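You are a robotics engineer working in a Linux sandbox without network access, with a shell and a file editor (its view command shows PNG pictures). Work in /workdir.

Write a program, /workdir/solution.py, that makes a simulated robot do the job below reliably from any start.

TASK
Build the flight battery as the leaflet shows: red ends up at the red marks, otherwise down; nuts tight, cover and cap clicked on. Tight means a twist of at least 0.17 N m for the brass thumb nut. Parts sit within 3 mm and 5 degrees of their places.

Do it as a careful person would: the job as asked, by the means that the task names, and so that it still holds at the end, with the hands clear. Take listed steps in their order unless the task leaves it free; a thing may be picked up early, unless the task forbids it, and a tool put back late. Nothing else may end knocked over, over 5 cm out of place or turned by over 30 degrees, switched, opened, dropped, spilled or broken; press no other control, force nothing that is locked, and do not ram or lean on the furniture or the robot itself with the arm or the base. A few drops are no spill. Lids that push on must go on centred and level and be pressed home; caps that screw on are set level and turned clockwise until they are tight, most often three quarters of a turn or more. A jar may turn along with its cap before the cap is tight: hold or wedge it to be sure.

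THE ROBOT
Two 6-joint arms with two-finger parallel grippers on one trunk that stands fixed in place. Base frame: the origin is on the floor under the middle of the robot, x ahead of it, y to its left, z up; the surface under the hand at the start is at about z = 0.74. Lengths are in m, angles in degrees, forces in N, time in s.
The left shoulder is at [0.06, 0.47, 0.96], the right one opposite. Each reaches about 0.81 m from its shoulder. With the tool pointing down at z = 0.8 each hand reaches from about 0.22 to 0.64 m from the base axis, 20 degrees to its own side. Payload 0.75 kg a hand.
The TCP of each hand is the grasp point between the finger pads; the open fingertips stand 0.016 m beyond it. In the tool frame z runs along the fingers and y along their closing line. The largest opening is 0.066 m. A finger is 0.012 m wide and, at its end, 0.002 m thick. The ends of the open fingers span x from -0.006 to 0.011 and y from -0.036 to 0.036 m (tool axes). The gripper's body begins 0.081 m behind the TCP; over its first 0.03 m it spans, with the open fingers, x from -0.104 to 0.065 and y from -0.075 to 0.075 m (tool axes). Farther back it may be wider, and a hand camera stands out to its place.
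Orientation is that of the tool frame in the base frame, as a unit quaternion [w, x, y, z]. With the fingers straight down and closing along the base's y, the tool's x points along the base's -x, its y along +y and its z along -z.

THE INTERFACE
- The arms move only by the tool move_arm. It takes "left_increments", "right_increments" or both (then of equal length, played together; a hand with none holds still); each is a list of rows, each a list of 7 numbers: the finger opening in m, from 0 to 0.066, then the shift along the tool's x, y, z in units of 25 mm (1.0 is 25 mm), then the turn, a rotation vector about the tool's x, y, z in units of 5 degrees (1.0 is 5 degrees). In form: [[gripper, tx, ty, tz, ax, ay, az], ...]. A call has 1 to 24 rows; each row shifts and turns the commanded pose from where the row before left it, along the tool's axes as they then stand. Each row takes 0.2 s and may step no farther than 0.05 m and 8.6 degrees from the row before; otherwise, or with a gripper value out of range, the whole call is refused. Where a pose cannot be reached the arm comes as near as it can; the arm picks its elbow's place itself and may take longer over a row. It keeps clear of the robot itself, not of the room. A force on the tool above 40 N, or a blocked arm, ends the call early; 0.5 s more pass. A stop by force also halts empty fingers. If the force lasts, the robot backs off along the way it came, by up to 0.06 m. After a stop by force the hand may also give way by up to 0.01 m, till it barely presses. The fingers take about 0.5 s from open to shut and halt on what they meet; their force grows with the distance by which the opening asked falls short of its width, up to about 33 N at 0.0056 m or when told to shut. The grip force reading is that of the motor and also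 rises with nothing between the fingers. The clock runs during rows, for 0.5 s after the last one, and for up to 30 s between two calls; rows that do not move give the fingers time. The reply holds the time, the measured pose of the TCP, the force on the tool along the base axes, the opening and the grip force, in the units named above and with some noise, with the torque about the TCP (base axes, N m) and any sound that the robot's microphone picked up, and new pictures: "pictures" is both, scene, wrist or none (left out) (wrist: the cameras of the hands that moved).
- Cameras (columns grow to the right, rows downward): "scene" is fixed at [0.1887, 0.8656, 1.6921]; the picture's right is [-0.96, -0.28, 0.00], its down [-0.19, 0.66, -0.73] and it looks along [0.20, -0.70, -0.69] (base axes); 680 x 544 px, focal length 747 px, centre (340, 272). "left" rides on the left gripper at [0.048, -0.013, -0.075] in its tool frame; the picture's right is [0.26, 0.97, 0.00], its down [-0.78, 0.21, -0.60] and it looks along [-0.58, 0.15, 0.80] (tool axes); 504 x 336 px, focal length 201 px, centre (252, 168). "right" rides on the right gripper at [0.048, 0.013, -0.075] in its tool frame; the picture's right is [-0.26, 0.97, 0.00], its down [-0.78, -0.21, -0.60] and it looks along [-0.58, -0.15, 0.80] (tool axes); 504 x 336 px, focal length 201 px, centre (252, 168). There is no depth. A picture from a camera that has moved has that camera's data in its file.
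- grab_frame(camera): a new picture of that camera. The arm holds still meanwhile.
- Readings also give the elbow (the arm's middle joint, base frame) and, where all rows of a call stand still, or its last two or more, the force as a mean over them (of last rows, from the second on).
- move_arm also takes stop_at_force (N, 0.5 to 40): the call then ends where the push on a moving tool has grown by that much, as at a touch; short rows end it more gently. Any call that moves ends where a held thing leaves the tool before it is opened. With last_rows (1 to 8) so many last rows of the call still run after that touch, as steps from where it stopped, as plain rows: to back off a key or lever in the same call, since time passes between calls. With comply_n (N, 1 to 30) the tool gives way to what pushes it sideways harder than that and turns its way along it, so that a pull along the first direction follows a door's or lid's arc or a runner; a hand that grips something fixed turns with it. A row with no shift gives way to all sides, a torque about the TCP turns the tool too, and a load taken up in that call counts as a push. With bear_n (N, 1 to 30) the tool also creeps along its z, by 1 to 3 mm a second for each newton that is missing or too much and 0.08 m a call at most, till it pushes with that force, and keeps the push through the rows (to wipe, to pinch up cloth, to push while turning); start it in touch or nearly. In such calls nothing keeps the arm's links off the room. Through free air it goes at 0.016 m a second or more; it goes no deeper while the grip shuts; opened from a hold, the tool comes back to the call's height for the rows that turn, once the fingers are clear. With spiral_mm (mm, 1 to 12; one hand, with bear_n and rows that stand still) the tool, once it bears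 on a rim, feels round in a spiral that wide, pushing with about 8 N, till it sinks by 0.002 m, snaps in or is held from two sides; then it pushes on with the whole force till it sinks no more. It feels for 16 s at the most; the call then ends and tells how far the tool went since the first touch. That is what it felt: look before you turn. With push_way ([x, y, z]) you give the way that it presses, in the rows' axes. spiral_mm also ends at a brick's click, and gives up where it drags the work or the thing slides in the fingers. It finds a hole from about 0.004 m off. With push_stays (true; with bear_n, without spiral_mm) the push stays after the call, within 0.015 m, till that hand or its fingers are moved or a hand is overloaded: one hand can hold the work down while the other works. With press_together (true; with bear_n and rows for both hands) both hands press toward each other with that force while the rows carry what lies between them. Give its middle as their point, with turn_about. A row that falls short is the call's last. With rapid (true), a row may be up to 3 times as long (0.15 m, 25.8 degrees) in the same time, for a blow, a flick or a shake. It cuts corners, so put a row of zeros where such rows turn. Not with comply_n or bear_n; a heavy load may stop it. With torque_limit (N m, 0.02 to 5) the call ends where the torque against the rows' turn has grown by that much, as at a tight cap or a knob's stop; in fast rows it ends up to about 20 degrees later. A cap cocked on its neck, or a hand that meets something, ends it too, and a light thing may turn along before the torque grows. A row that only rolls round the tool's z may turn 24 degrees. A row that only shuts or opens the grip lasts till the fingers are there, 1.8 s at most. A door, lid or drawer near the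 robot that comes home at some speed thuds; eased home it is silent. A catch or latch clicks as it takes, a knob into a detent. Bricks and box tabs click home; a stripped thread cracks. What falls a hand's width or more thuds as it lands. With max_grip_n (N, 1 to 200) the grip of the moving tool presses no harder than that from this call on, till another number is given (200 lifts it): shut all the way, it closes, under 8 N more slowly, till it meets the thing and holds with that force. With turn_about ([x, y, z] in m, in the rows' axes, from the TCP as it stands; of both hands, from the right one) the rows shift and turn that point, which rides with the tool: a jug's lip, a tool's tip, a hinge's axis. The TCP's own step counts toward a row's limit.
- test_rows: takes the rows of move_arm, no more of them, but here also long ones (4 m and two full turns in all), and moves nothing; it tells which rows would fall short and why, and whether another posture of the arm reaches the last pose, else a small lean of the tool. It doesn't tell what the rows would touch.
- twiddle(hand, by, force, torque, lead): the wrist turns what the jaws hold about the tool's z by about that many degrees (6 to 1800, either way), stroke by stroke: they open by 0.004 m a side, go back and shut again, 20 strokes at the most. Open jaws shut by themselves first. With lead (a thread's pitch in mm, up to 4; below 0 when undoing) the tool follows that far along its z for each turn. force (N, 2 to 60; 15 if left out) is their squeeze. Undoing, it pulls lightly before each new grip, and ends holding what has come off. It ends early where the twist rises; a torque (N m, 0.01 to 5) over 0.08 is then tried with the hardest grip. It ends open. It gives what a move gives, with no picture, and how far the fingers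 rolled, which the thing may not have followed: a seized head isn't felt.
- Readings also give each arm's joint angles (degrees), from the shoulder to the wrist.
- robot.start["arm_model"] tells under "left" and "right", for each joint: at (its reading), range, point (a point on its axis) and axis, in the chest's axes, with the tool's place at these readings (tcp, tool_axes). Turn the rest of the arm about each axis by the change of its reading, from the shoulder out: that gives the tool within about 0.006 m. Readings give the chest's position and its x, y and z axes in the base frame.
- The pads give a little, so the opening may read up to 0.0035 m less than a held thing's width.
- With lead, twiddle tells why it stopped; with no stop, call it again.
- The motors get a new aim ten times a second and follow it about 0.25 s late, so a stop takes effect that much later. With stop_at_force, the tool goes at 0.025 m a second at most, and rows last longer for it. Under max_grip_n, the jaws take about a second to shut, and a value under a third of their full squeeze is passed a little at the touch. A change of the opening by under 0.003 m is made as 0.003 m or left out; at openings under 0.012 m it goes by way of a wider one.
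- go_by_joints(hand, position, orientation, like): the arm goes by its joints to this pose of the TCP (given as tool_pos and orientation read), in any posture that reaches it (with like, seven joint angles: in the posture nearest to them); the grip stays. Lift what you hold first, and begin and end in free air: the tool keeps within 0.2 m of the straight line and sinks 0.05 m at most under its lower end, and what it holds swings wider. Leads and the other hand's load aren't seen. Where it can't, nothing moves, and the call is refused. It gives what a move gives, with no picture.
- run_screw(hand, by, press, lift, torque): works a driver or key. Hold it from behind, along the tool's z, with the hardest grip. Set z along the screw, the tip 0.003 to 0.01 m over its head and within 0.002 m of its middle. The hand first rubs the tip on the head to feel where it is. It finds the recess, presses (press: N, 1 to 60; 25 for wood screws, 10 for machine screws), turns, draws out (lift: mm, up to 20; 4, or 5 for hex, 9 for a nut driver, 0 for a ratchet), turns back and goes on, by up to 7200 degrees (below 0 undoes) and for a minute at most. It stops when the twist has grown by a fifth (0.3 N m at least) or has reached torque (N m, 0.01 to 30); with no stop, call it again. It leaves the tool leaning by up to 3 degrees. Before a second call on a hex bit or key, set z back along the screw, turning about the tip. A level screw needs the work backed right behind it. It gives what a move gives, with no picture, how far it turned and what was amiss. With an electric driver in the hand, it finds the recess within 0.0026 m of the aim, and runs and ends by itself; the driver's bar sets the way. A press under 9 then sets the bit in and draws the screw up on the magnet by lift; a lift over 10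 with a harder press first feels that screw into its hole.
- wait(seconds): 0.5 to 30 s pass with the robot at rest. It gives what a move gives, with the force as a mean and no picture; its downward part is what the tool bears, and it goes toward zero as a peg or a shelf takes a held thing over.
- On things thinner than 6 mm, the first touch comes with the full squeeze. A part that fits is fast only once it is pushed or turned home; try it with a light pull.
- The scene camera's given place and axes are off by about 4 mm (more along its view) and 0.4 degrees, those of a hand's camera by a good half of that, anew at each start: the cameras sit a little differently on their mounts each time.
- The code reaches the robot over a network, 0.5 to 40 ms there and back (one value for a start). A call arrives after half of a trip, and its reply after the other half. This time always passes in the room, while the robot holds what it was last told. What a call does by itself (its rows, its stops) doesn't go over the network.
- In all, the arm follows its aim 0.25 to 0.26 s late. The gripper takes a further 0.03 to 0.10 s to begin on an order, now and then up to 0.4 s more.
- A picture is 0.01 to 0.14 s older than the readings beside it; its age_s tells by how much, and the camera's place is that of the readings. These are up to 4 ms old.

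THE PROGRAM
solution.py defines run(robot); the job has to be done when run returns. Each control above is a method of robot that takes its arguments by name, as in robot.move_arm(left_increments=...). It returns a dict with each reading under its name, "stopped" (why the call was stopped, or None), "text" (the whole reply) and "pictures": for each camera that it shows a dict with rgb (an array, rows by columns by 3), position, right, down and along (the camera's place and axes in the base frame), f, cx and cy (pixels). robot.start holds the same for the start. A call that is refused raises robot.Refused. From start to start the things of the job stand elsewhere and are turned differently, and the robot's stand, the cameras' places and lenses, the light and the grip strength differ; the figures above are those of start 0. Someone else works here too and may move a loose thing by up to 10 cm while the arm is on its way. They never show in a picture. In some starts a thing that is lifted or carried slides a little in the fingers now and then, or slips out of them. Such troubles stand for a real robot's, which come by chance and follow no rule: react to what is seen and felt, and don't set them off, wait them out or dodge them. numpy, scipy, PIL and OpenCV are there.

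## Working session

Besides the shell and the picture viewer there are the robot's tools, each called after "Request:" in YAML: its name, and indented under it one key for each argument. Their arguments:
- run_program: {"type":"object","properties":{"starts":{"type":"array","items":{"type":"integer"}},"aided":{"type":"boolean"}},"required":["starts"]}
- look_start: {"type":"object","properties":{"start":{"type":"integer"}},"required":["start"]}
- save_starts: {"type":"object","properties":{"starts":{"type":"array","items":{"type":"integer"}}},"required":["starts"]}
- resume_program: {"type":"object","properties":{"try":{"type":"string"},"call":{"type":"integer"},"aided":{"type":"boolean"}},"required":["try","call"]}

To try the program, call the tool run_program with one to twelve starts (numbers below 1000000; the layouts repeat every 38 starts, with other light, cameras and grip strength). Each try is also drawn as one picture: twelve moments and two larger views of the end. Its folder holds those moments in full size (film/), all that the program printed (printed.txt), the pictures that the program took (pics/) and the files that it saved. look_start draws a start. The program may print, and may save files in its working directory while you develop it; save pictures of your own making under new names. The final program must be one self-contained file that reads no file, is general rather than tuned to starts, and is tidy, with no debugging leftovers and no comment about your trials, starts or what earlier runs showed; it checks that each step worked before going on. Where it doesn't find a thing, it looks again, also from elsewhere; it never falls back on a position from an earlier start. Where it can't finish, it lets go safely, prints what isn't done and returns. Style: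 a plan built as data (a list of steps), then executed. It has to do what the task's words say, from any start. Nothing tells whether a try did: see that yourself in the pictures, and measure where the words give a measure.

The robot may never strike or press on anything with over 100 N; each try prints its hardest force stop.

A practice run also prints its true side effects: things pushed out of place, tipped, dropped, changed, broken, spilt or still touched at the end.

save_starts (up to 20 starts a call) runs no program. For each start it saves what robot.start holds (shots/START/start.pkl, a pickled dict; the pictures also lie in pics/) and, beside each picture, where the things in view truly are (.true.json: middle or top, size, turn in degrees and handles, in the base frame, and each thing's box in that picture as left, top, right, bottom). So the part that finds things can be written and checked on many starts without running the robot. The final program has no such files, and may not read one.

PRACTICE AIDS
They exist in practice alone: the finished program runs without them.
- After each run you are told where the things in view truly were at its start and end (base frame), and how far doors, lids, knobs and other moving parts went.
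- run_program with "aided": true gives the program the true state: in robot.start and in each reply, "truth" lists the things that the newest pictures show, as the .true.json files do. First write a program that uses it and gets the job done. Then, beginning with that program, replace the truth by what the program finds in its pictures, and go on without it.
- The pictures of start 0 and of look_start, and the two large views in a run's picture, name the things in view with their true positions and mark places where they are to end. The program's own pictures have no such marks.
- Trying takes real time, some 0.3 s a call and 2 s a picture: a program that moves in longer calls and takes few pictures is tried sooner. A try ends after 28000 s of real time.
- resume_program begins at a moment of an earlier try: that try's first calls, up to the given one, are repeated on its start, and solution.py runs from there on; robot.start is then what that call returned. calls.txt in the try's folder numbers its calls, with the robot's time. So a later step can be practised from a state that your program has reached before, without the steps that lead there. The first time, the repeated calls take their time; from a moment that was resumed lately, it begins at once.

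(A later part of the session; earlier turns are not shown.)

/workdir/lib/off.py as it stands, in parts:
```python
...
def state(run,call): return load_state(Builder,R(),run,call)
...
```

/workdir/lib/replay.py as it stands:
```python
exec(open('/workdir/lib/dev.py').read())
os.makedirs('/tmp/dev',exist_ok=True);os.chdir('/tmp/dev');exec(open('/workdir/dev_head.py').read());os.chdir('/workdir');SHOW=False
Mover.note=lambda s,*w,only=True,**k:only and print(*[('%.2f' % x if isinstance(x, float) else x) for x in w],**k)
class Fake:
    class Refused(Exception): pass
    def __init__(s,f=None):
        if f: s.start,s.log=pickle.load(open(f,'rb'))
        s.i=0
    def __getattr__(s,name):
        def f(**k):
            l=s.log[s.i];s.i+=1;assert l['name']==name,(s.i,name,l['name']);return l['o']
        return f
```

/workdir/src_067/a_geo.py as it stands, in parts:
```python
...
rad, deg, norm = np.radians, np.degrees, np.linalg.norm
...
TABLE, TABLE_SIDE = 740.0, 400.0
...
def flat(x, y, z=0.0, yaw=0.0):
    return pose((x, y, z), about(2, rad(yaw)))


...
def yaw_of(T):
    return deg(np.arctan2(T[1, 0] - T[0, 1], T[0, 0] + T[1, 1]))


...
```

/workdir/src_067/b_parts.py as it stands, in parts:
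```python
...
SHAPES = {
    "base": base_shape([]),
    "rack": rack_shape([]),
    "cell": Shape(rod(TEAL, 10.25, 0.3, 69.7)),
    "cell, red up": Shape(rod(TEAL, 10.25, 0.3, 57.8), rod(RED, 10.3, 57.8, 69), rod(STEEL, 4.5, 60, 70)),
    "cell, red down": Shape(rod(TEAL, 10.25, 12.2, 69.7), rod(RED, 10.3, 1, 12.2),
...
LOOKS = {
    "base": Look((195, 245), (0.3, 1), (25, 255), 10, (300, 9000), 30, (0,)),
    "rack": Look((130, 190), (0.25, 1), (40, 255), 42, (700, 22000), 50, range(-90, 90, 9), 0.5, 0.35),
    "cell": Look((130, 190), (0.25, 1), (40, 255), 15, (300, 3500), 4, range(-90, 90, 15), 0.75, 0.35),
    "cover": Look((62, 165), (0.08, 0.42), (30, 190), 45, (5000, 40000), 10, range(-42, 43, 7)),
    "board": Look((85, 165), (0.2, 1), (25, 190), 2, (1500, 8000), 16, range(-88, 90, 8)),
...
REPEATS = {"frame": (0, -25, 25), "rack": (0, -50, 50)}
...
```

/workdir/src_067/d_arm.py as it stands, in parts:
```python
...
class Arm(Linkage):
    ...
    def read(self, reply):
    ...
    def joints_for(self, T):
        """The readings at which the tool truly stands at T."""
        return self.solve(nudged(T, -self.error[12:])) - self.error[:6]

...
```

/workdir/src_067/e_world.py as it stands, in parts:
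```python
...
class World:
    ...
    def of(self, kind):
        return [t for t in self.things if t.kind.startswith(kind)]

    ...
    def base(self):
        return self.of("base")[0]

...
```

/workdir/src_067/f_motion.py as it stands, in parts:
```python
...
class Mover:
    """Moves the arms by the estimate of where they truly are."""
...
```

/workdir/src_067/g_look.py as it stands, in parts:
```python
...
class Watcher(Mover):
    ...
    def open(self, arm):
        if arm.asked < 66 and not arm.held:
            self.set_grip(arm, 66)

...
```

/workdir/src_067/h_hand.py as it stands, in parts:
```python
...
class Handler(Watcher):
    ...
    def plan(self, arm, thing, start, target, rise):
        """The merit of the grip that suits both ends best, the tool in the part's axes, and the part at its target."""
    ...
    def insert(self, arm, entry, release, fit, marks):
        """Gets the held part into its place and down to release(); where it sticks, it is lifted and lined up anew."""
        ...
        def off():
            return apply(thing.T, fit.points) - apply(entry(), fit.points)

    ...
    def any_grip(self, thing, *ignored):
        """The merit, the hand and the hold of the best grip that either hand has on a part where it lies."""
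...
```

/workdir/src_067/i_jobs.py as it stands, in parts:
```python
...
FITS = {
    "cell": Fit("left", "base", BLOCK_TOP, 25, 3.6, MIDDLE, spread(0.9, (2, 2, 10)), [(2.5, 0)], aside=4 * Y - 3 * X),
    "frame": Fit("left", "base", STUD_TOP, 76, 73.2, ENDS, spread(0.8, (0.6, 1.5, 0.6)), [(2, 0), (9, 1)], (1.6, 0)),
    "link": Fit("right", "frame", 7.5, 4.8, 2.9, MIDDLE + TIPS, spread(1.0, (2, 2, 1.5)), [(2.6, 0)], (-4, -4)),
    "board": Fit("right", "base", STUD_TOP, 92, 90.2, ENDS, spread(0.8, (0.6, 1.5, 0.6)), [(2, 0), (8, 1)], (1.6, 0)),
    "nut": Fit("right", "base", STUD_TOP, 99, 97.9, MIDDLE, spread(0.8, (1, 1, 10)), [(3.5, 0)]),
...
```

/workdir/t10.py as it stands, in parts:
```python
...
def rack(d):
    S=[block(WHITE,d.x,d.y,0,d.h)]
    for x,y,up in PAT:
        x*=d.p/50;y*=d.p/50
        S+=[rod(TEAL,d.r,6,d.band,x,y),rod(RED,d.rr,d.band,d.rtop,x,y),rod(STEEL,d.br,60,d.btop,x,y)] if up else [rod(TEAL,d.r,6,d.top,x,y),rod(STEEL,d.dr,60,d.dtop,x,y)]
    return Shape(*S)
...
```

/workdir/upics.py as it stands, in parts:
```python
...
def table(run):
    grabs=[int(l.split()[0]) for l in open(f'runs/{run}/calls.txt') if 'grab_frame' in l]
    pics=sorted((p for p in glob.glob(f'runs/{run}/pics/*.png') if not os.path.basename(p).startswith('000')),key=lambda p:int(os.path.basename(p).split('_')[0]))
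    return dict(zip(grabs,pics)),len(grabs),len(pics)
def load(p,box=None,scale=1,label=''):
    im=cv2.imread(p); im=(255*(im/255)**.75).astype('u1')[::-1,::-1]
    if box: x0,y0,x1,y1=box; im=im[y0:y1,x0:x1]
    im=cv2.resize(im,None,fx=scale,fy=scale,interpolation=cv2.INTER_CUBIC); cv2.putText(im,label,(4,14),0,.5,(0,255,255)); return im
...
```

```bash
cd /workdir && cat src/e_world.py; cat src/f_motion.py
```

```text
# ------------------------------------------------------- what is known so far

class Thing:
    """A part: its pose in the base frame or, while it is held, in the axes of that hand."""

    def __init__(self, kind, T):
        self.kind, self.shape, self.rest, self.hand, self.taken = kind, SHAPES[kind], T, None, None
        self.placed = self.clicked = False

    @property
    def T(self):
        return self.rest if self.hand is None else self.hand.T @ self.rest

    def become(self, kind):
        self.kind, self.shape = kind, SHAPES[kind]

    def correct(self, twist):
        self.rest = nudged(self.rest, twist)

    def motion(self, size):
        """How its pose depends on the unknowns, as a twist about the origin."""
        M = np.zeros((6, size)) if self.hand is None else self.hand.motion(size)
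        M[:, self.rows] = twist_at(self.T[:3, 3], np.eye(3) if self.hand is None else self.hand.T[:3, :3])
        return M


class World:
    """The things and the arms' errors, kept in one Kalman filter that the pictures feed."""
    PICTURE_DOUBT = np.diag(spread(0.12, 0.08) ** 2)

    def __init__(self, arms):
        self.arms, self.things, self.members, self.last_seen = arms, [], [], {}
        self.P, self.leaflet, self.dropped = np.zeros((0, 0)), [], set()
        for arm in arms:
            self.enrol(arm, arm.DOUBT)

    def enrol(self, member, doubt):
        member.rows = slice(len(self.P), len(self.P) + len(doubt))
        self.P = np.pad(self.P, (0, len(doubt)))
        self.P[member.rows, member.rows] = np.diag(doubt ** 2)
        self.members.append(member)

    def add(self, kind, T, doubt):
        thing = Thing(kind, T)
        self.enrol(thing, doubt)
        self.things.append(thing)
        return thing

    def forget(self, thing):
        """Drops a thing that is no longer where it was; its last place tells where to look for it."""
        self.last_seen[family(thing.kind)] = np.r_[thing.T[:2, 3], TABLE]
        self.things.remove(thing)
        if thing.taken is not None:
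            self.dropped.add(thing.kind)
        if thing.hand:
            thing.hand.held = None

    def loosen(self, thing, doubt, point=None):
        """Adds doubt to a thing's pose; the turn is about a point in the frame that it rests in."""
        B = twist_at(np.zeros(3) if point is None else point - thing.rest[:3, 3])
        self.P[thing.rows, thing.rows] += B @ np.diag(doubt ** 2) @ B.T

    def put(self, thing, T, doubt, hand=None, point=None):
        """Starts a thing's pose afresh, at rest or in a hand."""
        thing.rest, thing.hand = T, hand
        self.P[thing.rows, :] = self.P[:, thing.rows] = 0
        self.loosen(thing, doubt, point)

    def drift(self, arm, distance):
        """The part of an arm's error that depends on its posture fades and renews as it moves."""
        keep = np.exp(-distance / 150.0)
        rows = slice(arm.rows.stop - 6, arm.rows.stop)
        self.P[rows, :] *= keep
        self.P[:, rows] *= keep
        self.P[rows, rows] += np.diag(arm.DOUBT[-6:] ** 2 * (1 - keep ** 2))
        arm.correct(np.r_[np.zeros(12), (keep - 1) * arm.error[12:]])

    def of(self, kind):
        return [t for t in self.things if t.kind.startswith(kind)]

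    @property
    def base(self):
        return self.of("base")[0]

    @property
    def middle(self):
        """The y of the table's middle, where the base stands."""
        return self.base.T[1, 3] if self.things else 0.0

    def headroom(self, body):
        """Room under a body, down to the table or, beyond its sides, to the things on the next tables."""
        _, y, z = apply(body.T, body.shape.points).T
        return (z - np.where(np.abs(y - self.middle) > TABLE_SIDE + 36, TABLE + 46, TABLE - 4)).min()

    def bodies(self, *without):
        return [b for b in self.things + self.arms + self.leaflet if b not in without]

    def view(self, arm, picture):
        view = View(picture)
        view.arm, view.T = arm, arm.camera
        arm.gain = view.balance(self.bodies(), arm.gain)
        return view

    def relative(self, view, body):
        """How the pose of a body, as the camera has it, depends on the unknowns; and its covariance."""
        size = len(self.P)
        A = twist_at(-body.T[:3, 3]) @ (body.motion(size) - view.arm.camera_motion(size))
        return A, A @ self.P @ A.T + self.PICTURE_DOUBT

    def match(self, view, body, S, start=None):
        """Fits a body to a picture. Gives the share of its edges that show, the doubt that is left, and that fit."""
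        others = self.bodies(body)
        starts = [view.search(body, others, S)[1], body.T] if start is None else [start]
        probes = [Body(body.kind, body.shape, T) for T in starts]
        return max(((*view.refine(probe, others, body.T, S), probe) for probe in probes), key=lambda fit: fit[0] or 0)

    def mind_cover(self, view):
        """Forgets the loose cover, which the hands have to pass, if a picture shows that it has been moved."""
        for cover in self.of("cover"):
            near = 60 < norm(cover.T[:2, 3] - self.base.T[:2, 3]) and norm(cover.T[:3, 3] - view.eye) < 430
            if near and not cover.hand and view.bare(cover, self.bodies(cover)) > 0.55:
                if (self.match(view, cover, self.relative(view, cover)[1])[0] or 1) < 0.48:
                    print("COVER FORGOTTEN", len(LOG))  # dev
                    self.forget(cover)

    def sight(self, view, body, least=0.6, start=None):
        """Fits a body to a picture; if enough of its edges show, all estimates learn from that.

        Gives True then, False if the body is not where it should be, None if it is out of sight.
        """
        view.T = view.arm.camera
        A, S = self.relative(view, body)
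        share, after, probe = self.match(view, body, S, start)
        view.share = share  # dev
        if share is None:
            return None
        twist, seen = twist_between(body.T, probe.T), inverse(view.T) @ probe.T
        view.surprise = twist @ np.linalg.solve(S, twist)  # dev
        if share < least or twist @ np.linalg.solve(S, twist) > 45:
            return False
        gain = np.linalg.solve(S, A @ self.P).T
        for _ in range(2):
            left = twist_between(body.T, view.arm.camera @ seen) - self.PICTURE_DOUBT @ np.linalg.solve(S, twist)
            for member in self.members:
                member.correct(gain[member.rows] @ left)
        self.P -= gain @ (S - after) @ gain.T
        self.P = (self.P + self.P.T) / 2
        view.T = view.arm.camera
        return True

    def trial(self, view, kind, shape, place, stance):
        """Fits a part that rests near a place in this stance. Gives the share of its edges that show, and the body."""
        look, others = LOOKS[kind], self.bodies()
        yaws = range(0, 360, 15) if kind in FALLEN and 1 < tilt_of(stance) < 179 else look.yaws
        rough = 12.0 if kind == "cell" else max(4.0, 0.14 * shape.radius)
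        S = np.diag(spread((rough, rough, 0.3 * rough), (1.2, 1.2, 5 if len(yaws) > 1 else 2)) ** 2)
        guesses = [Body(kind, shape, flat(*place, TABLE, yaw) @ stance) for yaw in yaws]
        if max(view.bare(guess, others) for guess in guesses[::3]) < look.bare - 0.05:
            return 0.0, guesses[0]
        T = max((view.search(guess, others, S) for guess in guesses), key=lambda found: found[0])[1]
        probes = [Body(kind, shape, T @ flat(0, along)) for along in REPEATS.get(kind, [0])]
        shares = [view.refine(probe, others, probe.T, S)[0] or 0 for probe in probes]
        return max(shares), probes[np.argmax(shares)]

    def spot(self, view, kind, bounds, shape):
        """Bodies of this kind that a picture shows on the table, apart from the known things; each with its stance."""
        look, stances = LOOKS[kind], STANCES.get(kind, [np.eye(4)])
        if kind in FALLEN and kind in self.dropped:
            shape, stances = FALLEN[kind].shape, [tumbled(kind, tilt) for tilt in FALLEN[kind].tilts]
        for place, stance in itertools.product(view.blobs(look, self.bodies(), bounds)[:8], stances):
            others, (share, probe) = self.bodies(), self.trial(view, kind, shape, place, stance)
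            view.last = share, view.bare(probe, others), view.likeness(probe, others)  # dev
            if share > 0.62 and view.bare(probe, others) > look.bare and view.likeness(probe, others) > look.likeness:
                if kind not in FALLEN or round_kind(view, probe, others) == kind or tilt_of(stance) > 1 and share > 0.8:
                    yield probe, stance

    def find_leaflet(self, view):
        """The leaflet stands behind the base. It is given a wide berth till a picture shows just where."""
        T = flat(*apply(self.base.T, (235, 0, 0))[:2], TABLE)
        probe, others = Body("leaflet", leaflet_shape(0, 0), T), self.bodies(*self.leaflet)
        S = np.diag(spread((8, 40, 1), (0.5, 0.5, 2.5)) ** 2)
        probe.T = view.search(probe, others, S)[1]
        share, after = view.refine(probe, others, T, S)
        if (share or 0) > 0.85 and after[1, 1] < 6:
            self.leaflet = [Body("leaflet", leaflet_shape(8, 12), probe.T)]
        self.leaflet = self.leaflet or [Body("leaflet", leaflet_shape(60, 18), T)]

    def adopt(self, view, probe, stance):
        """Makes a spotted body a known thing. Gives that thing, or None if the picture does not bear it out."""
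        foot = probe.T @ inverse(stance)
        T = flat(*foot[:2, 3], TABLE, yaw_of(foot)) @ stance
        thing = self.add(probe.kind, T, spread((30, 30, 0.5 if probe.kind == "base" else 0.2), (0.1, 0.1, 10)))
        thing.shape = probe.shape
        if not self.sight(view, thing, start=probe.T):
            self.things.remove(thing)
            return None
        return thing


def family(kind):
    return kind.split(",")[0]


def round_kind(view, body, others):
    """Tells a nut, with its dark bore, from the cap; None if the picture is too coarse for that."""
    seen, _, points = view.surface(Body("cap", SHAPES["cap"], body.T), others)
    off, top = norm(points[:, :2], axis=1), points[:, 2] > 13.9
    middle, ring = seen[top & (off < 3)].sum(1), seen[top & (off > 6.5) & (off < 10)].sum(1)
    across = view.f * 6.6 * (view.eye[2] - body.T[2, 3]) / norm(view.eye - body.T[:3, 3]) ** 2
    if len(middle) < 3 or len(ring) < 20 or across < 3:
        return None
    depth = middle.min() / np.median(ring)
    view.depth = depth, across  # dev
    return "nut" if depth < 0.8 else "cap" if depth > 0.88 else None


# -------------------------------------------------------------------- motion

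class Trouble(Exception):
    """A step did not go as planned."""


def line(arm, start, goal, pace):
    """Joint readings along a straight move of the tool, in steps of pace millimetres."""
    twist = twist_between(start, goal)
    count = int(max(norm(twist[:3]) / pace, deg(norm(twist[3:])) / min(pace, 6))) + 1
    return [arm.joints_for(nudged(start, twist * k / count)) for k in range(1, count + 1)]


def sweep(start, goal):
    """Joint readings along an even move of all joints."""
    count = int(max(np.abs(goal - start) / rad([2.5, 2.5, 3, 7, 6, 8]))) + 1
    return list(np.linspace(start, goal, count + 1)[1:])


def rows_between(arm, start, end):
    """Rows for move_arm that lead from one joint command to another, each within the limits of a row."""
    step = inverse(arm.chain(start)[0]) @ arm.chain(end)[0]
    shift, angle = step[:3, 3] / 25, deg(turn_of(step[:3, :3])) / 5
    if norm(shift) < 1.7 and norm(angle) < 1.6:
        return [np.r_[arm.asked / 1000, shift.round(9), angle.round(9)]]
    return rows_between(arm, start, (start + end) / 2) + rows_between(arm, (start + end) / 2, end)


def ease(arm, T):
    """How comfortably an arm reaches a pose: 1 at ease, below 0 not at all."""
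    q = arm.joints_for(T)
    deck = (apply(arm.chain(q)[0], CORE)[:, ::2] - DECK).max(1).min() if T[0, 3] < DECK[0] + HAND + 40 else np.inf
    return min(1.0, (deck - 12) / 20, (arm.spare(q) - 2) / 13,
               (deg(q[2]) - 24) / 20, (deg(q[4]) - 12) / 15, (165 - abs(deg(q[3]))) / 50)


class Mover:
    """Moves the arms by the estimate of where they truly are."""

    def __init__(self, robot):
        self.robot = robot
        self.left, self.right = self.arms = [Arm(side, robot.start) for side in ("left", "right")]
        self.world = World(self.arms)

    def other(self, arm):
        return self.right if arm is self.left else self.left

    def call(self, control, **arguments):
        reply = getattr(self.robot, control)(**arguments)
        for arm in self.arms:
            before = arm.T
            arm.read(reply)
            twist = twist_between(before, arm.T)
            self.world.drift(arm, 0.5 + norm(twist[:3]) + 150 * norm(twist[3:]))
        self.note("HEARD", reply.get("heard"), reply["stopped"], only=reply.get("heard") or reply["stopped"])
        return reply

    def command(self, arm, aims, rest=1, **options):
        """Plays joint commands as rows. Gives the last reply."""
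        aims = [arm.aim] + aims + [([arm.aim] + aims)[-1]] * rest
        rows, arm.aim = [row for start, end in zip(aims, aims[1:]) for row in rows_between(arm, start, end)], aims[-1]
        for part in np.array_split(rows, (len(rows) + 23) // 24):
            reply = self.call("move_arm", **{arm.side + "_increments": part.tolist()}, **options)
            arm.stale += 1
            if "out of reach" in reply["text"]:
                reply["stopped"] = f"the {arm.side} hand falls short"
            if reply["stopped"]:
                arm.aim, arm.stale = arm.neutral(arm.q)[0], np.inf
                break
        if arm.held and arm.opening < 6:
            thing = arm.held
            self.world.forget(thing)
            raise Trouble(f"the {thing.kind} slipped out of the fingers")
        return reply

    def relax(self, arm):
        """Sets the command anew, to where the arm stands at rest; for free air only."""
        aim = arm.neutral(arm.q)[0]
        T = arm.chain(aim)[0]
        x, y, z, w = Rotation.from_matrix(T[:3, :3]).as_quat()
        like = np.insert(deg(arm.q) * np.array([-arm.sign, 1, 1, -arm.sign, 1, -arm.sign]), 2, 0)
        with contextlib.suppress(self.robot.Refused):
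            self.call("go_by_joints", hand=arm.side, position=(T[:3, 3] / 1000).tolist(), orientation=[w, x, y, z],
                      like=like.tolist())
            arm.aim, arm.stale = aim, 0

    def follow(self, arm, path, **options):
        """Takes the joints through these readings; each command leads its joint by that joint's friction."""
        aims, aim, anchor = [], arm.aim, arm.q
        for q in path:
            still, play = arm.neutral(q)
            moves = np.abs(q - anchor) > 0.12 * play
            aim = np.where(moves, still + np.sign(q - anchor) * play, aim)
            anchor = np.where(moves, q, anchor)
            aims.append(aim)
        return self.command(arm, aims, **options)

    def jog(self, arm, change):
        """Moves joints by small angles, taking up whatever play they have left in that direction."""
        still, play = arm.neutral(arm.q)
        way = np.sign(change)
        taken = np.clip(0.75 * play - way * (arm.aim - still), 0, 1.5 * play)
        return self.command(arm, [arm.aim + way * taken + change * share for share in (0.5, 1)])

    def glide(self, arm, goal, pace=8.0, **options):
        reply = self.follow(arm, line(arm, arm.T, goal, pace), **options)
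        if reply["stopped"] and not options:
            raise Trouble(reply["stopped"])
        return reply

    def settle(self, arm, goal, point, allowed, above=False, tries=4):
        """Trims the tool's pose with the lightest joints that will do. Tells whether it got there.

        The errors that are allowed are those at a point (tool axes). With above, the tool stays
        over the goal, such that a move of the shoulder alone will take it there.
        """
        for attempt in range(tries + 1):
            here = apply(arm.T, point)
            error = np.r_[apply(goal, point) - here, twist_between(arm.T, goal)[3:]]
            J = full = arm.jacobian(here)
            self.note("settle", attempt, error[2], end=" ")
            if above:
                error, J = error - J[:, 1] * error[2] / J[2, 1], J - np.outer(J[:, 1], J[2] / J[2, 1])
            self.note(np.r_[error[:3], deg(error[3:])])
            error, J = error / allowed, J / allowed[:, None]
            if np.abs(error).max() < 1 or attempt == tries or arm.strain > 20:
                return np.abs(error).max() < 1
            for joints in ([3, 4, 5], [2, 3, 4, 5], [0, 3, 4, 5], [0, 2, 3, 4, 5], [0, 1, 2, 3, 4, 5]):
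                change = np.zeros(6)
                change[joints] = np.linalg.lstsq(J[:, joints], error, rcond=1e-6)[0]
                if np.abs(error - J @ change).max() < 0.7:
                    break
            if above:
                change[1] = -(full[2] @ change) / full[2, 1] * (abs(full[2] @ change) > 4)
            self.jog(arm, change * min(0.85, rad(6) / np.abs(change).max()))

    def dip(self, arm, drop, pace=3.0, **options):
        """Lowers (or raises) the tool by the shoulder alone, which leaves the other joints as they are trimmed."""
        angle = -drop / arm.jacobian(arm.T[:3, 3])[2, 1]
        steps = np.linspace(0, angle, int(abs(drop) / pace) + 2)[1:]
        return self.follow(arm, [arm.q + np.eye(6)[1] * step for step in steps], **options)

    def press(self, arm, newtons):
        """Pushes straight down with the fingertips, harder and harder till it clicks. Tells whether it did."""
        rest, clicked = arm.aim, False
        give = -arm.jacobian(apply(arm.T, PAD))[2] / 1000 / STIFFNESS
        for force in np.linspace(0, newtons, 6)[1:]:
            reply = self.command(arm, list(np.linspace(arm.aim, rest + force * give, 4)[1:]))
            self.note("press", force, arm.T[:3, 3], arm.force, deg(arm.q - rest), {k: v for k, v in reply.items() if not k.startswith(('left', 'right', 'chest', 'time', 'text', 'pic', 'truth'))}, [x for x in reply['text'].split('\n') if not x.startswith(('left', 'right', 'chest', 'time'))])
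            clicked = any(sound in reply.get("heard", "") for sound in ("snap", "click"))
            if clicked or reply["stopped"]:
                break
        self.command(arm, list(np.linspace(arm.aim, arm.neutral(arm.q)[0], 5)[1:]))
        return clicked

    def set_grip(self, arm, opening, **options):
        arm.asked = float(np.clip(opening, 0, 66))
        return self.command(arm, [], rest=2, **options)

    def room(self, arm, T, opening=None, without=(), enough=15.0):
        """Room around the hand, and what it holds, if the tool stood at T."""
        shape = arm.shape if opening is None else hand_shape(round(opening))
        bodies = [Body("hand", shape, T)] + arm.load_at(T)
        others = self.world.bodies(arm, arm.held, *without)
        return min(min(clearance(b, others, enough), self.world.headroom(b)) for b in bodies)

    def raised(self, arm, T, height):
        """T, swung up about the shoulder till the hand and its load are over this height."""
        low = min(map(lowest, [Body("hand", arm.shape, T)] + arm.load_at(T)))
        out = apply(T, (0, 0, -HAND)) - arm.shoulder
        up = out[2] + max(height - low, 0)
        reach = min(norm(out[:2]), np.sqrt(max(max(norm(out), 585) ** 2 - up ** 2, 1e4)))
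        return shifted(T, np.r_[unit(out[:2]) * reach, up] - out)

    def route(self, arm, goal, narrowest=11.0):
        """Joint readings that lead up, over the things in the way and down to a pose; None if there are none.

        The ways up and down keep the narrowest room, or else as much as their ends have.
        """
        def free(path, start, need):
            halves = [(a + b) / 2 for a, b in zip([start] + path, path)]
            return all(self.room(arm, arm.tool_at(q), enough=20) >= need for q in path[::-1] + halves)

        def within(path):
            return list(np.clip(path, LOWEST + rad(1.5), HIGHEST - rad(1.5)))

        if arm.spare(arm.joints_for(goal)) < -2:
            return None
        rooms, routes = [min(self.room(arm, T, enough=22) - 1.5, narrowest) for T in (arm.T, goal)], []
        for height, tuck in itertools.product((0, 785, 815, 845, 867, 885, 915, 960), (0, 1)):
            ends = [self.raised(arm, T, height) for T in (arm.T, goal)]
            first, last = within([arm.joints_for(T) for T in ends])
            middle = (first + last) / 2 + tuck * rad([0, -16, 26, 0, -8, 0])
            legs = (line(arm, arm.T, ends[0], 22), sweep(first, middle) + sweep(middle, last),
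                    line(arm, ends[1], goal, 18))
            routes.append((sum(map(len, legs)) + 6 * tuck, first, last, [within(leg) for leg in legs]))
        for margin in (18, 11):
            for _, first, last, (up, over, down) in sorted(routes, key=lambda route: route[0]):
                if free([first] + over, first, margin) and free(up, arm.q, rooms[0]) and free(down, last, rooms[1]):
                    return up + over + down
        return None

    def travel(self, arm, goal, aside=True):
        """Goes to a pose through free air. With aside, the other hand is sent off if it is in the way."""
        if arm.stale > 20 and self.room(arm, arm.T) > 8:
            self.relax(arm)
        path = None if self.crowded(arm, [goal]) else self.route(arm, goal)
        if path is None and aside:
            self.park(self.other(arm))
            path = self.route(arm, goal) or self.route(arm, goal, 5.0)
        if path is None:
            raise Trouble(f"no free way for the {arm.side} hand")
        reply = self.follow(arm, path)
        if reply["stopped"]:
            raise Trouble(reply["stopped"])

    def crowded(self, arm, poses):
        """Whether the other hand is too near at any of these poses."""
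        return any(clearance(Body("hand", arm.shape, T), [self.other(arm)], 20) < 20 for T in poses)

    def park(self, arm):
        home = pose((330, 330 * arm.sign, 980), leaning(-27 * arm.sign, 5))
        if norm(twist_between(arm.T, home)[:3]) > 40:
            self.travel(arm, home, aside=False)
```

```bash
cd /workdir && cat > fr1.py <<'EOF'
exec(open('/workdir/lib/off.py').read())
import time
B=state('062_start258',271); arm=B.left; W=B.world; Mover.note=lambda *a,**k:None
frame=W.of('frame')[0]; rack=W.of('rack')[0]
print([ (t.kind,t.T[:3,3].round(0),round(yaw_of(t.T))) for t in W.things if not t.placed])
print(LOOKS['frame'], REPEATS)
print([ (b.T[:3,3]) for b in W.leaflet])
for s in SHAPES['frame'].solids: print(s.__dict__ if hasattr(s,'__dict__') else s)
EOF
OMP_NUM_THREADS=1 python3 fr1.py 2>&1 | cut -c1-400 | head -40; cat src/b_parts.py; python3 - <<'EOF'
import json,sys
sys.path.insert(0,'/workdir')
import os; os.chdir('/workdir')
from upics import table
T,_,_=table('067_start270')
for n in (307,311,313,316,318,327,330):
    c=json.load(open(T[n][:-4]+'.json')); print(n,T[n],c['position'],c['along'])
EOF
```

```text
[('base', array([582., -38., 747.]), -1), ('rack', array([433., 211., 740.]), 3), ('link', array([ 442., -186.,  740.]), 5), ('link', array([ 522., -221.,  740.]), -24), ('link', array([ 383., -163.,  740.]), 19), ('board', array([ 594., -242.,  740.]), -2), ('nut', array([ 588., -389.,  740.]), 0), ('cap', array([ 700., -389.,  740.]), 0), ('frame', array([624., 245., 740.]), -7), ('link', array(
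Look(hue=(0, 360), saturation=(0, 0.4), brightness=(5, 82), height=6, area=(2500, 11000), gap=4, yaws=range(-88, 90, 8), bare=0.75, likeness=0.55) {'frame': (0, -25, 25), 'rack': (0, -50, 50)}
[array([836.65, -41.23, 740.56])]
{'colour': (42, 41, 39), 'planes': array([[  1.  ,   0.  ,   0.  , -24.45],
       [  0.  ,   1.  ,   0.  , -74.  ],
       [  0.  ,   0.  ,   1.  ,  -2.9 ],
       [ -1.  ,  -0.  ,  -0.  , -24.45],
       [ -0.  ,  -1.  ,  -0.  , -74.  ],
       [ -0.  ,  -0.  ,  -1.  ,   0.  ]]), 'span': (0, 2.9), 'traced': True, 'shade': 0.7, 'tube': None, 'holes': array([[ 12.5, -37.5,   5. ],
       [-12.5, -37.5,   5. ],
       [ 12.5, -12.5,   5. ],
       [-12.5, -12.5,   5. ],
       [ 12.5,  12.5,   5. ],
       [-12.5,  12.5,   5. ],
       [ 12.5,  37.5,   5. ],
       [-12.5,  37.5,   5. ],
       [  0. , -63. ,   3.4],
       [  0. ,  63. ,   3.4]]), 'edges': array([[-24.45, -74.  ,   0.72,   0.  ,   0.  ,   1.  ],
       [-24.45, -74.  ,   2.17,   0.  ,   0.  ,   1.  ],
       [-24.45, -73.5 ,   0.  ,   0.  ,   1.  ,   0.  ],
       ...,
       [  2.12,  60.34,   2.9 ,   0.78,   0.62,   0.  ],
       [  2.81,  61.08,   2.9 ,   0.56,   0.83,   0.  ],
       [  3.25,  62.  ,   2.9 ,   0.29,   0.96,   0.  ]], shape=(1372, 6)), 'corners': array([[-24.45, -74.  ,   0.72],
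       [-24.45, -71.5 ,   0.  ],
       [-24.45, -68.5 ,   0.  ],
       [-24.45, -65.5 ,   0.  ],
       [-24.45, -62.5 ,   0.  ],
       [-24.45, -59.5 ,   0.  ],
       [-24.45, -56.5 ,   0.  ],
       [-24.45, -53.5 ,   0.  ],
       [-24.45, -50.5 ,   0.  ],
       [-24.45, -47.5 ,   0.  ],
       [-24.45, -44.5 ,   0.  ],
       [-24.45, -41.5 ,   0.  ],
       [-24.45, -38.5 ,   0.  ],
       [-24.45, -35.5 ,   0.  ],
       [-24.45, -32.5 ,   0.  ],
       [-24.45, -29.5 ,   0.  ],
       [-24.45, -26.5 ,   0.  ],


# --------------------------------------------------------------------- parts
# Each part has its origin under its middle, x ahead and y to the left as it lies in the pack.

BEIGE = np.array([160.0, 145, 110])
SLATE, STEEL, BLUE, RED = (70, 70, 72), (150, 150, 148), (30, 65, 130), (200, 55, 40)
TEAL, BLACK, GREEN, OLIVE = (55, 140, 110), (42, 41, 39), (30, 90, 45), (85, 105, 82)
ORANGE, COPPER, BRASS, YELLOW = (200, 85, 30), (150, 80, 35), (140, 100, 25), (195, 155, 25)
WHITE, PAPER = (200, 195, 180), (290, 280, 265)

COLUMNS = (-37.5, -12.5, 12.5, 37.5)
HOLES = [(x, y) for y in COLUMNS for x in (12.5, -12.5)]
STUDS = (-63.0, 63.0)
SLOTS = [(x, y) for y in (-75, -25, 25, 75) for x in (-25, 25)]
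NEST_FLOOR, BLOCK_TOP, BOARD_TOP, STUD_TOP = 7.8, 34.0, 91.7, 105.0


def rack_shape(slots):
    return Shape(block(WHITE, 47, 97, 0, 18, traced=False), block(WHITE, 47, 97, 18, 22),
                 *[rod(TEAL, 10.25, 6, 75.5, x, y) for x, y in slots],
                 *[rod(STEEL, 9, 70, 75.6, x, y, traced=False) for x, y in slots])


def leaflet_shape(side, front):
    """The leaflet on its easel, with these margins."""
    profile = ((-96.5, 0), (-56, 80), (37.5, 265), (96.5, 265), (96.5, 0))
    corners = [(x - front, y, z) for y in (-210 - side, 210 + side) for x, z in profile]
    return Shape(hull(PAPER, corners, [(0, 1), (5, 6), (0, 5)]))


def base_shape(marked):
    return Shape(
        block(SLATE, 29, 81, 0, BLOCK_TOP, holes=[(x, y, 11.05) for x, y in HOLES]),
        block(BLACK, 25, 50, 7, 7.8, traced=False),
        *[rod(COPPER, 7.5, 7, 8, x, y, traced=False) for x, y in HOLES],
        *[block(RED, 2.8, 8, 26.5, BLOCK_TOP + 0.25, np.sign(x) * 26.5, y) for x, y in marked],
        *[rod((110, 100, 85), 2.87, 30, 89, 0, y) for y in STUDS],
        *[rod((170, 170, 165), 2.9, 89, STUD_TOP, 0, y, traced=False) for y in STUDS],
        block(BLUE, 35.6, 87.65, -1.45, 7.6), block(STEEL, 44, 104, -NEST_FLOOR, -1.45, traced=False))


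SHAPES = {
    "base": base_shape([]),
    "rack": rack_shape([]),
    "cell": Shape(rod(TEAL, 10.25, 0.3, 69.7)),
    "cell, red up": Shape(rod(TEAL, 10.25, 0.3, 57.8), rod(RED, 10.3, 57.8, 69), rod(STEEL, 4.5, 60, 70)),
    "cell, red down": Shape(rod(TEAL, 10.25, 12.2, 69.7), rod(RED, 10.3, 1, 12.2),
                            rod(STEEL, 9, 60, 70, traced=False)),
    "frame": Shape(
        block(BLACK, 24.45, 74, 0, 2.9, holes=[(x, y, 5) for x, y in HOLES] + [(0, y, 3.4) for y in STUDS]),
        *[rod(BLACK, 8, 1, 17, 0, y, bore=3.4) for y in STUDS],
        *[block(BLACK, 24.45, 3.25, 1, 7.5, 0, y) for y in (-50, -25, 0, 25, 50)],
        *[block(BLACK, 1.35, 50, 1, 7.5, x, 0) for x in (-23.1, 23.1)]),
    "link": Shape(block(COPPER, 20.5, 8, 0, 2.9, shade=1), block(ORANGE, 10.9, 5.9, 1, 13)),
    "board": Shape(
        block(GREEN, 22, 74, 0, 1.5, holes=[(0, y, 3.4) for y in STUDS]),
        *[block((55, 70, 55), 15.7, 5.8, 1, 11, 0, y, traced=False) for y in (-19, 19)],
        *[block(STEEL, 15.7, 5.8, 11, 11.1, 0, y) for y in (-19, 19)],
        *[block((58, 58, 58), 2.9, 4.4, 1, 2.8, x, y) for x in (-12, 0, 12) for y in (-37.6, 37.6)],
        rod(BLACK, 9, 1, 25.5), rod((165, 125, 40), 7.5, 20, 33)),
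    "nut": Shape(rod(BRASS, 12.5, 3.5, 14, bore=3.3), rod(BRASS, 8, 0, 4, bore=3.3, traced=False)),
    "cover": Shape(block(OLIVE, 29, 81, 0, 79, holes=[(0, 0, 11.5)]),
                   block((230, 165, 35), 0.2, 70.1, 58, 66.5, -29.1)),
    "cap": Shape(rod(YELLOW, 12.25, 0, 14)),
}

VIVID = ("link", "nut", "cap")
WEIGHTS = {"cell": 0.7, "cover": 1.0}

# What a part is found by: its hue (degrees), saturation and brightness (the table has 160), the height
# of that colour over the table, its area (mm2), the gaps that it may have, the yaws to try, and the
# least shares of its body and of its colour that have to show.
Look = collections.namedtuple("Look", "hue saturation brightness height area gap yaws bare likeness",
                              defaults=(0.75, 0.55))
LOOKS = {
    "base": Look((195, 245), (0.3, 1), (25, 255), 10, (300, 9000), 30, (0,)),
    "rack": Look((130, 190), (0.25, 1), (40, 255), 42, (700, 22000), 50, range(-90, 90, 9), 0.5, 0.35),
    "cell": Look((130, 190), (0.25, 1), (40, 255), 15, (300, 3500), 4, range(-90, 90, 15), 0.75, 0.35),
    "cover": Look((62, 165), (0.08, 0.42), (30, 190), 45, (5000, 40000), 10, range(-42, 43, 7)),
    "board": Look((85, 165), (0.2, 1), (25, 190), 2, (1500, 8000), 16, range(-88, 90, 8)),
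    "frame": Look((0, 360), (0, 0.4), (5, 82), 6, (2500, 11000), 4, range(-88, 90, 8)),
    "link": Look((11, 33), (0.45, 1), (40, 999), 6, (200, 1400), 4, range(-90, 90, 12)),
    "nut": Look((33, 66), (0.48, 1), (40, 999), 8, (200, 1400), 4, (0,)),
    "cap": Look((33, 66), (0.48, 1), (40, 999), 8, (200, 1400), 4, (0,)),
}

# Shifts along its length by which a part with a repeating pattern may be mistaken.
REPEATS = {"frame": (0, -25, 25), "rack": (0, -50, 50)}

# The ways in which a part may rest on the table, if not just on its underside.
STANCES = {"base": [flat(0, 0, NEST_FLOOR)], "cell": [flat(0, 0), pose((-35, 0, 10.25), about(1, np.pi / 2))]}

# A nut or the cap after a fall: its outline and hollow, which show in any light, and the tilts at which
# it may have come to rest, each with the head start that it gets when their fits are compared.
Fallen = collections.namedtuple("Fallen", "shape tilts")
FALLEN = {
    "nut": Fallen(Shape(rod(BRASS, 12.5, 4.5, 14, bore=3.3, shade=1), rod(BRASS, 7, 0, 5, bore=3.3, shade=1),
                        rod((49, 35, 9), 3.4, 1, 13, traced=False, shade=1)), {0: 0.05, 41: 0, 90: 0, 180: 0}),
    "cap": Fallen(Shape(rod(YELLOW, 12.25, 10, 14, shade=1), rod(YELLOW, 12.25, 0, 11, bore=7.9, shade=1),
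                        rod((68, 54, 9), 8, 1, 11, traced=False, shade=1)), {0: 0, 90: 0.05, 180: 0.12}),
}


def tumbled(kind, tilt):
    """The stance of a fallen part whose top is tipped ahead by this angle."""
    shape, R = FALLEN[kind].shape, about(1, rad(tilt))
    T = pose(-R @ shape.middle * (1, 1, 0), R)
    return shifted(T, -lowest(Body(kind, shape, T)) * Z)


@functools.lru_cache(maxsize=32)
def hand_shape(opening):
    """The gripper in tool axes."""
    blade = np.array([(10, 0.1, 16.1), (-1.9, 0, 16.3), (7.9, 2.1, 16), (-1.5, 2.1, 16),
                      (20.9, 5.2, -40), (-21.8, 5.55, -40), (19.45, 26.5, -40), (-18, 26, -40)])
    root = np.array([(x, y, z) for y in (5.5, 27)
                     for x, z in ((20.9, -38), (29, -46), (29, -55), (21, -81), (-21, -81), (-25, -52), (-21, -38))])
    fingers = [hull(BLACK, (corners + (0, opening / 2, 0)) * (1, side, 1), lines)
               for side in (1, -1) for corners, lines in ((blade, [(0, 1), (1, 5), (2, 6)]), (root, ()))]
    bulk = [block(BLACK, 32, 75, -112, -81, traced=False), block(BLACK, 32, 40, -200, -112, traced=False),
            block(BLACK, 36, 26, -165, -90, -68, traced=False), block(BLACK, 16, 30, -112, -77, 49, traced=False)]
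    return Shape(*fingers, *bulk)
307 runs/067_start270/pics/349_left.png [0.6078, 0.3768, 0.8623] [0.3702, -0.594, -0.7142]
311 runs/067_start270/pics/354_left.png [0.5923, 0.3447, 0.9777] [0.2421, -0.516, -0.8217]
313 runs/067_start270/pics/356_left.png [0.5521, 0.2887, 0.9785] [0.1814, -0.543, -0.8199]
316 runs/067_start270/pics/359_left.png [0.605, 0.3463, 0.8621] [-0.677, -0.2534, -0.6909]
318 runs/067_start270/pics/361_left.png [0.604, 0.3456, 0.8498] [-0.6731, -0.2499, -0.6961]
327 runs/067_start270/pics/371_left.png [0.6014, 0.3451, 0.832] [-0.6651, -0.2493, -0.7038]
330 runs/067_start270/pics/374_left.png [0.6034, 0.3441, 0.845] [-0.6519, -0.2506, -0.7157]
```

```bash
cd /workdir && cat > fr2.py <<'EOF'
exec(open('/workdir/lib/off.py').read())
import time
B=state('062_start258',271); arm=B.left; W=B.world; Mover.note=lambda *a,**k:None
frame=W.of('frame')[0]; rack=W.of('rack')[0]
off=W.base.T[:3,3]-np.array([575,-30,747.8]); off[2]=0; print(off, deg(arm.error[:6]))
rack.rest=flat(410+off[0],163+off[1],TABLE,-29)
fit=FITS['frame']; target=W.base.T@flat(0,0,fit.release)
for x,y,yaw in ((635,260,-10),(560,235,-5),(560,250,-10),(560,250,0),(560,250,15),(544,274,35),(544,274,-35),(544,274,20)):
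    frame.rest=flat(x+off[0],y+off[1],TABLE,yaw); t=time.time()
    m,h,_=B.plan(arm,frame,frame.T,target,32); t1=time.time()-t
    m2,a,h2=B.any_grip(frame)
    print(x,y,yaw,'plan',round(m,2),'any',round(m2,2),a.side,(frame.T@h2)[:3,2].round(2),deg(a.joints_for(frame.T@h2)).round(0),round(t1,1))
EOF
OMP_NUM_THREADS=1 python3 fr2.py 2>&1 | cut -c1-400 | head -40; cat dev_head.py jobs.py | head -120
```

```text
[ 7.16 -8.44  0.  ] [-0.66 -0.25  0.44 -0.71 -4.85 -1.49]
635 260 -10 plan -1 any 0.53 left [ 0.12 -0.12 -0.98] [-13.  64.  41.  -5.  71.  35.] 0.2
560 235 -5 plan -1 any 0.91 left [-0.17 -0.03 -0.98] [-17.  60.  49.  -4.  84. 155.] 0.2
560 250 -10 plan -1 any 0.89 left [-0.17 -0.04 -0.98] [-16.  60.  49.  -4.  85. 155.] 0.2
560 250 0 plan -1 any 1.16 left [-0.17 -0.04 -0.98] [-16.  57.  54.  -4.  82. 155.] 0.2
560 250 15 plan -1 any 1.19 left [-0.17 -0.04 -0.98] [-16.  54.  62.  -4.  78. 155.] 0.2
544 274 35 plan -1 any 1.19 left [-0.17 -0.04 -0.98] [-16.  46.  77.  -5.  70. 154.] 0.3
544 274 -35 plan -1.03 any 0.76 left [-0.17 -0.04 -0.98] [-14.  62.  46.  -4.  86. 155.] 0.2
544 274 20 plan -1 any 1.18 left [-0.17 -0.04 -0.98] [-15.  48.  72.  -4.  73. 155.] 0.3


import pickle, time
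def wrapped(angle, period=360.0): return (angle + period / 2) % period - period / 2
LOG = []
MARKED = [(-12.5, 37.5), (-12.5, -12.5), (12.5, 12.5), (12.5, -37.5)]
class Spy:
    """Logs calls for offline study."""
    def __init__(s, robot): s.r, s.start, s.Refused = robot, robot.start, robot.Refused
    def __getattr__(s, name):
        def f(**k):
            o = getattr(s.r, name)(**k)
            LOG.append(dict(name=name, args=k, o=o, aims=[a.aim.copy() for a in BENCH.arms]))
            return o
        return f

np.set_printoptions(precision=2, suppress=True, linewidth=200)
NOTES = open('notes.txt', 'w')
def note(self, *words, only=True, **k):
    if only: print(len(LOG) + FIRST, *[('%.2f' % w if isinstance(w, float) else w) for w in words], file=NOTES, flush=True, **k)
Mover.note = note
View.surprise = View.share = 0.0
_sight = World.sight
def sight(self, view, body, *a, **k):
    view.fitted = None
    r = _sight(self, view, body, *a, **k)
    if view.fitted is not None and SHOW:
        edges, off, trust = view.fitted
        lo = np.maximum(edges.pixel.min(0) - 14, 0).astype(int); hi = np.minimum(edges.pixel.max(0) + 14, view.size).astype(int)
        s = 400 / max(hi - lo)
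        im = cv2.resize((255 * (np.clip(view.rgb[lo[1]:hi[1], lo[0]:hi[0], ::-1], 0, 255) / 255) ** .7).astype('u1'), None, fx=s, fy=s, interpolation=cv2.INTER_CUBIC)
        for p, o, t in zip(edges.pixel, off, trust):
            cv2.circle(im, tuple(np.round(((p + .5 - lo) * s - .5) * 16).astype(int)), 14, (0, 255, 0) if t > .3 and abs(o) < .8 else (0, 0, 255) if t > .3 else (255, 0, 255), -1, cv2.LINE_AA, 4)
        cv2.imwrite('fit_%04d_%s_%s.jpg' % (len(LOG) + FIRST, view.arm.side[0], body.kind.replace(', red ', '_')), im[::-1, ::-1])
    return r
World.sight = sight
SHOW = False
FIRST = 0
def save_state(B, tag=''):
    W = B.world
    arms = [{k: v for k, v in a.__dict__.items() if k not in ('shape', 'held', 'view')} for a in B.arms]
    things = [dict({k: v for k, v in t.__dict__.items() if k not in ('shape', 'hand')}, plain=t.kind in FALLEN and t.shape is FALLEN[t.kind].shape, hand=t.hand and t.hand.side) for t in W.things]
    extra = {k: v for k, v in B.__dict__.items() if k not in ('robot', 'left', 'right', 'arms', 'world')}
    pickle.dump(dict(P=W.P, arms=arms, things=things, extra=extra, last_seen=W.last_seen, dropped=W.dropped, leaflet=[(b.T, b.shape.points[:, 1].max() - 210) for b in W.leaflet], calls=len(LOG) + FIRST), open('state_%d.pkl' % (len(LOG) + FIRST), 'wb'))
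    B.note('STATE', tag)
def load_state(cls, robot, run, call):
    global FIRST
    import glob, re
    f = glob.glob('/workdir/runs/%s*/state_%d.pkl' % (run if '_' in run else run + '_start', call))[0]
    d = pickle.load(open(f, 'rb')); FIRST = d['calls']; st = int(f.split('_start')[1].split('/')[0])
    now, robot.start = getattr(robot, 'start', None), pickle.load(open('/workdir/shots/0/start.pkl', 'rb'))
    B = cls(robot); W = B.world; W.last_seen = d.get('last_seen', {}); W.P = d['P']; W.dropped = d.get('dropped', set()); B.__dict__.update(d['extra'])
    for a, s in zip(B.arms, d['arms']):
        a.__dict__.update(s); a.stale = s.get('stale', np.inf); a.shape = hand_shape(round(2 * a.opening) / 2); a.view = View(robot.start['pictures'][a.side]); a.view.arm = a
    for s in d['things']:
        t = Thing(s['kind'], s['rest']); t.__dict__.update(s); t.hand = s['hand'] and getattr(B, s['hand'])
        if t.hand: t.hand.held = t
        if s.get('plain'): t.shape = FALLEN[t.kind].shape
        W.things.append(t); W.members.append(t)
        if t.kind == 'base': t.shape = base_shape(getattr(B, 'marked', MARKED))
    W.leaflet = [Body('leaflet', leaflet_shape(m, 12), T) for T, m in d.get('leaflet', [(flat(815, -30, TABLE), 8)])]
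    if now and 'left_tool_pos' in now:
        for a in B.arms: a.read(now)
    return B

Builder.mark = save_state
def do(B, steps):
    left = execute(B, steps)
    if left: print('NOT DONE from', left[0].name)

def main(robot, resume, work):
    global BENCH
    robot = Spy(robot); start = robot.start
    BENCH = B = load_state(Builder, robot, *resume) if resume else Builder(robot)
    t = time.process_time()
    try: work(B)
    except Trouble as e: print('TROUBLE', e)
    finally: pickle.dump((start, LOG), open('log.pkl', 'wb')); save_state(B, 'end')
    print(len(LOG), round(time.process_time() - t))
```

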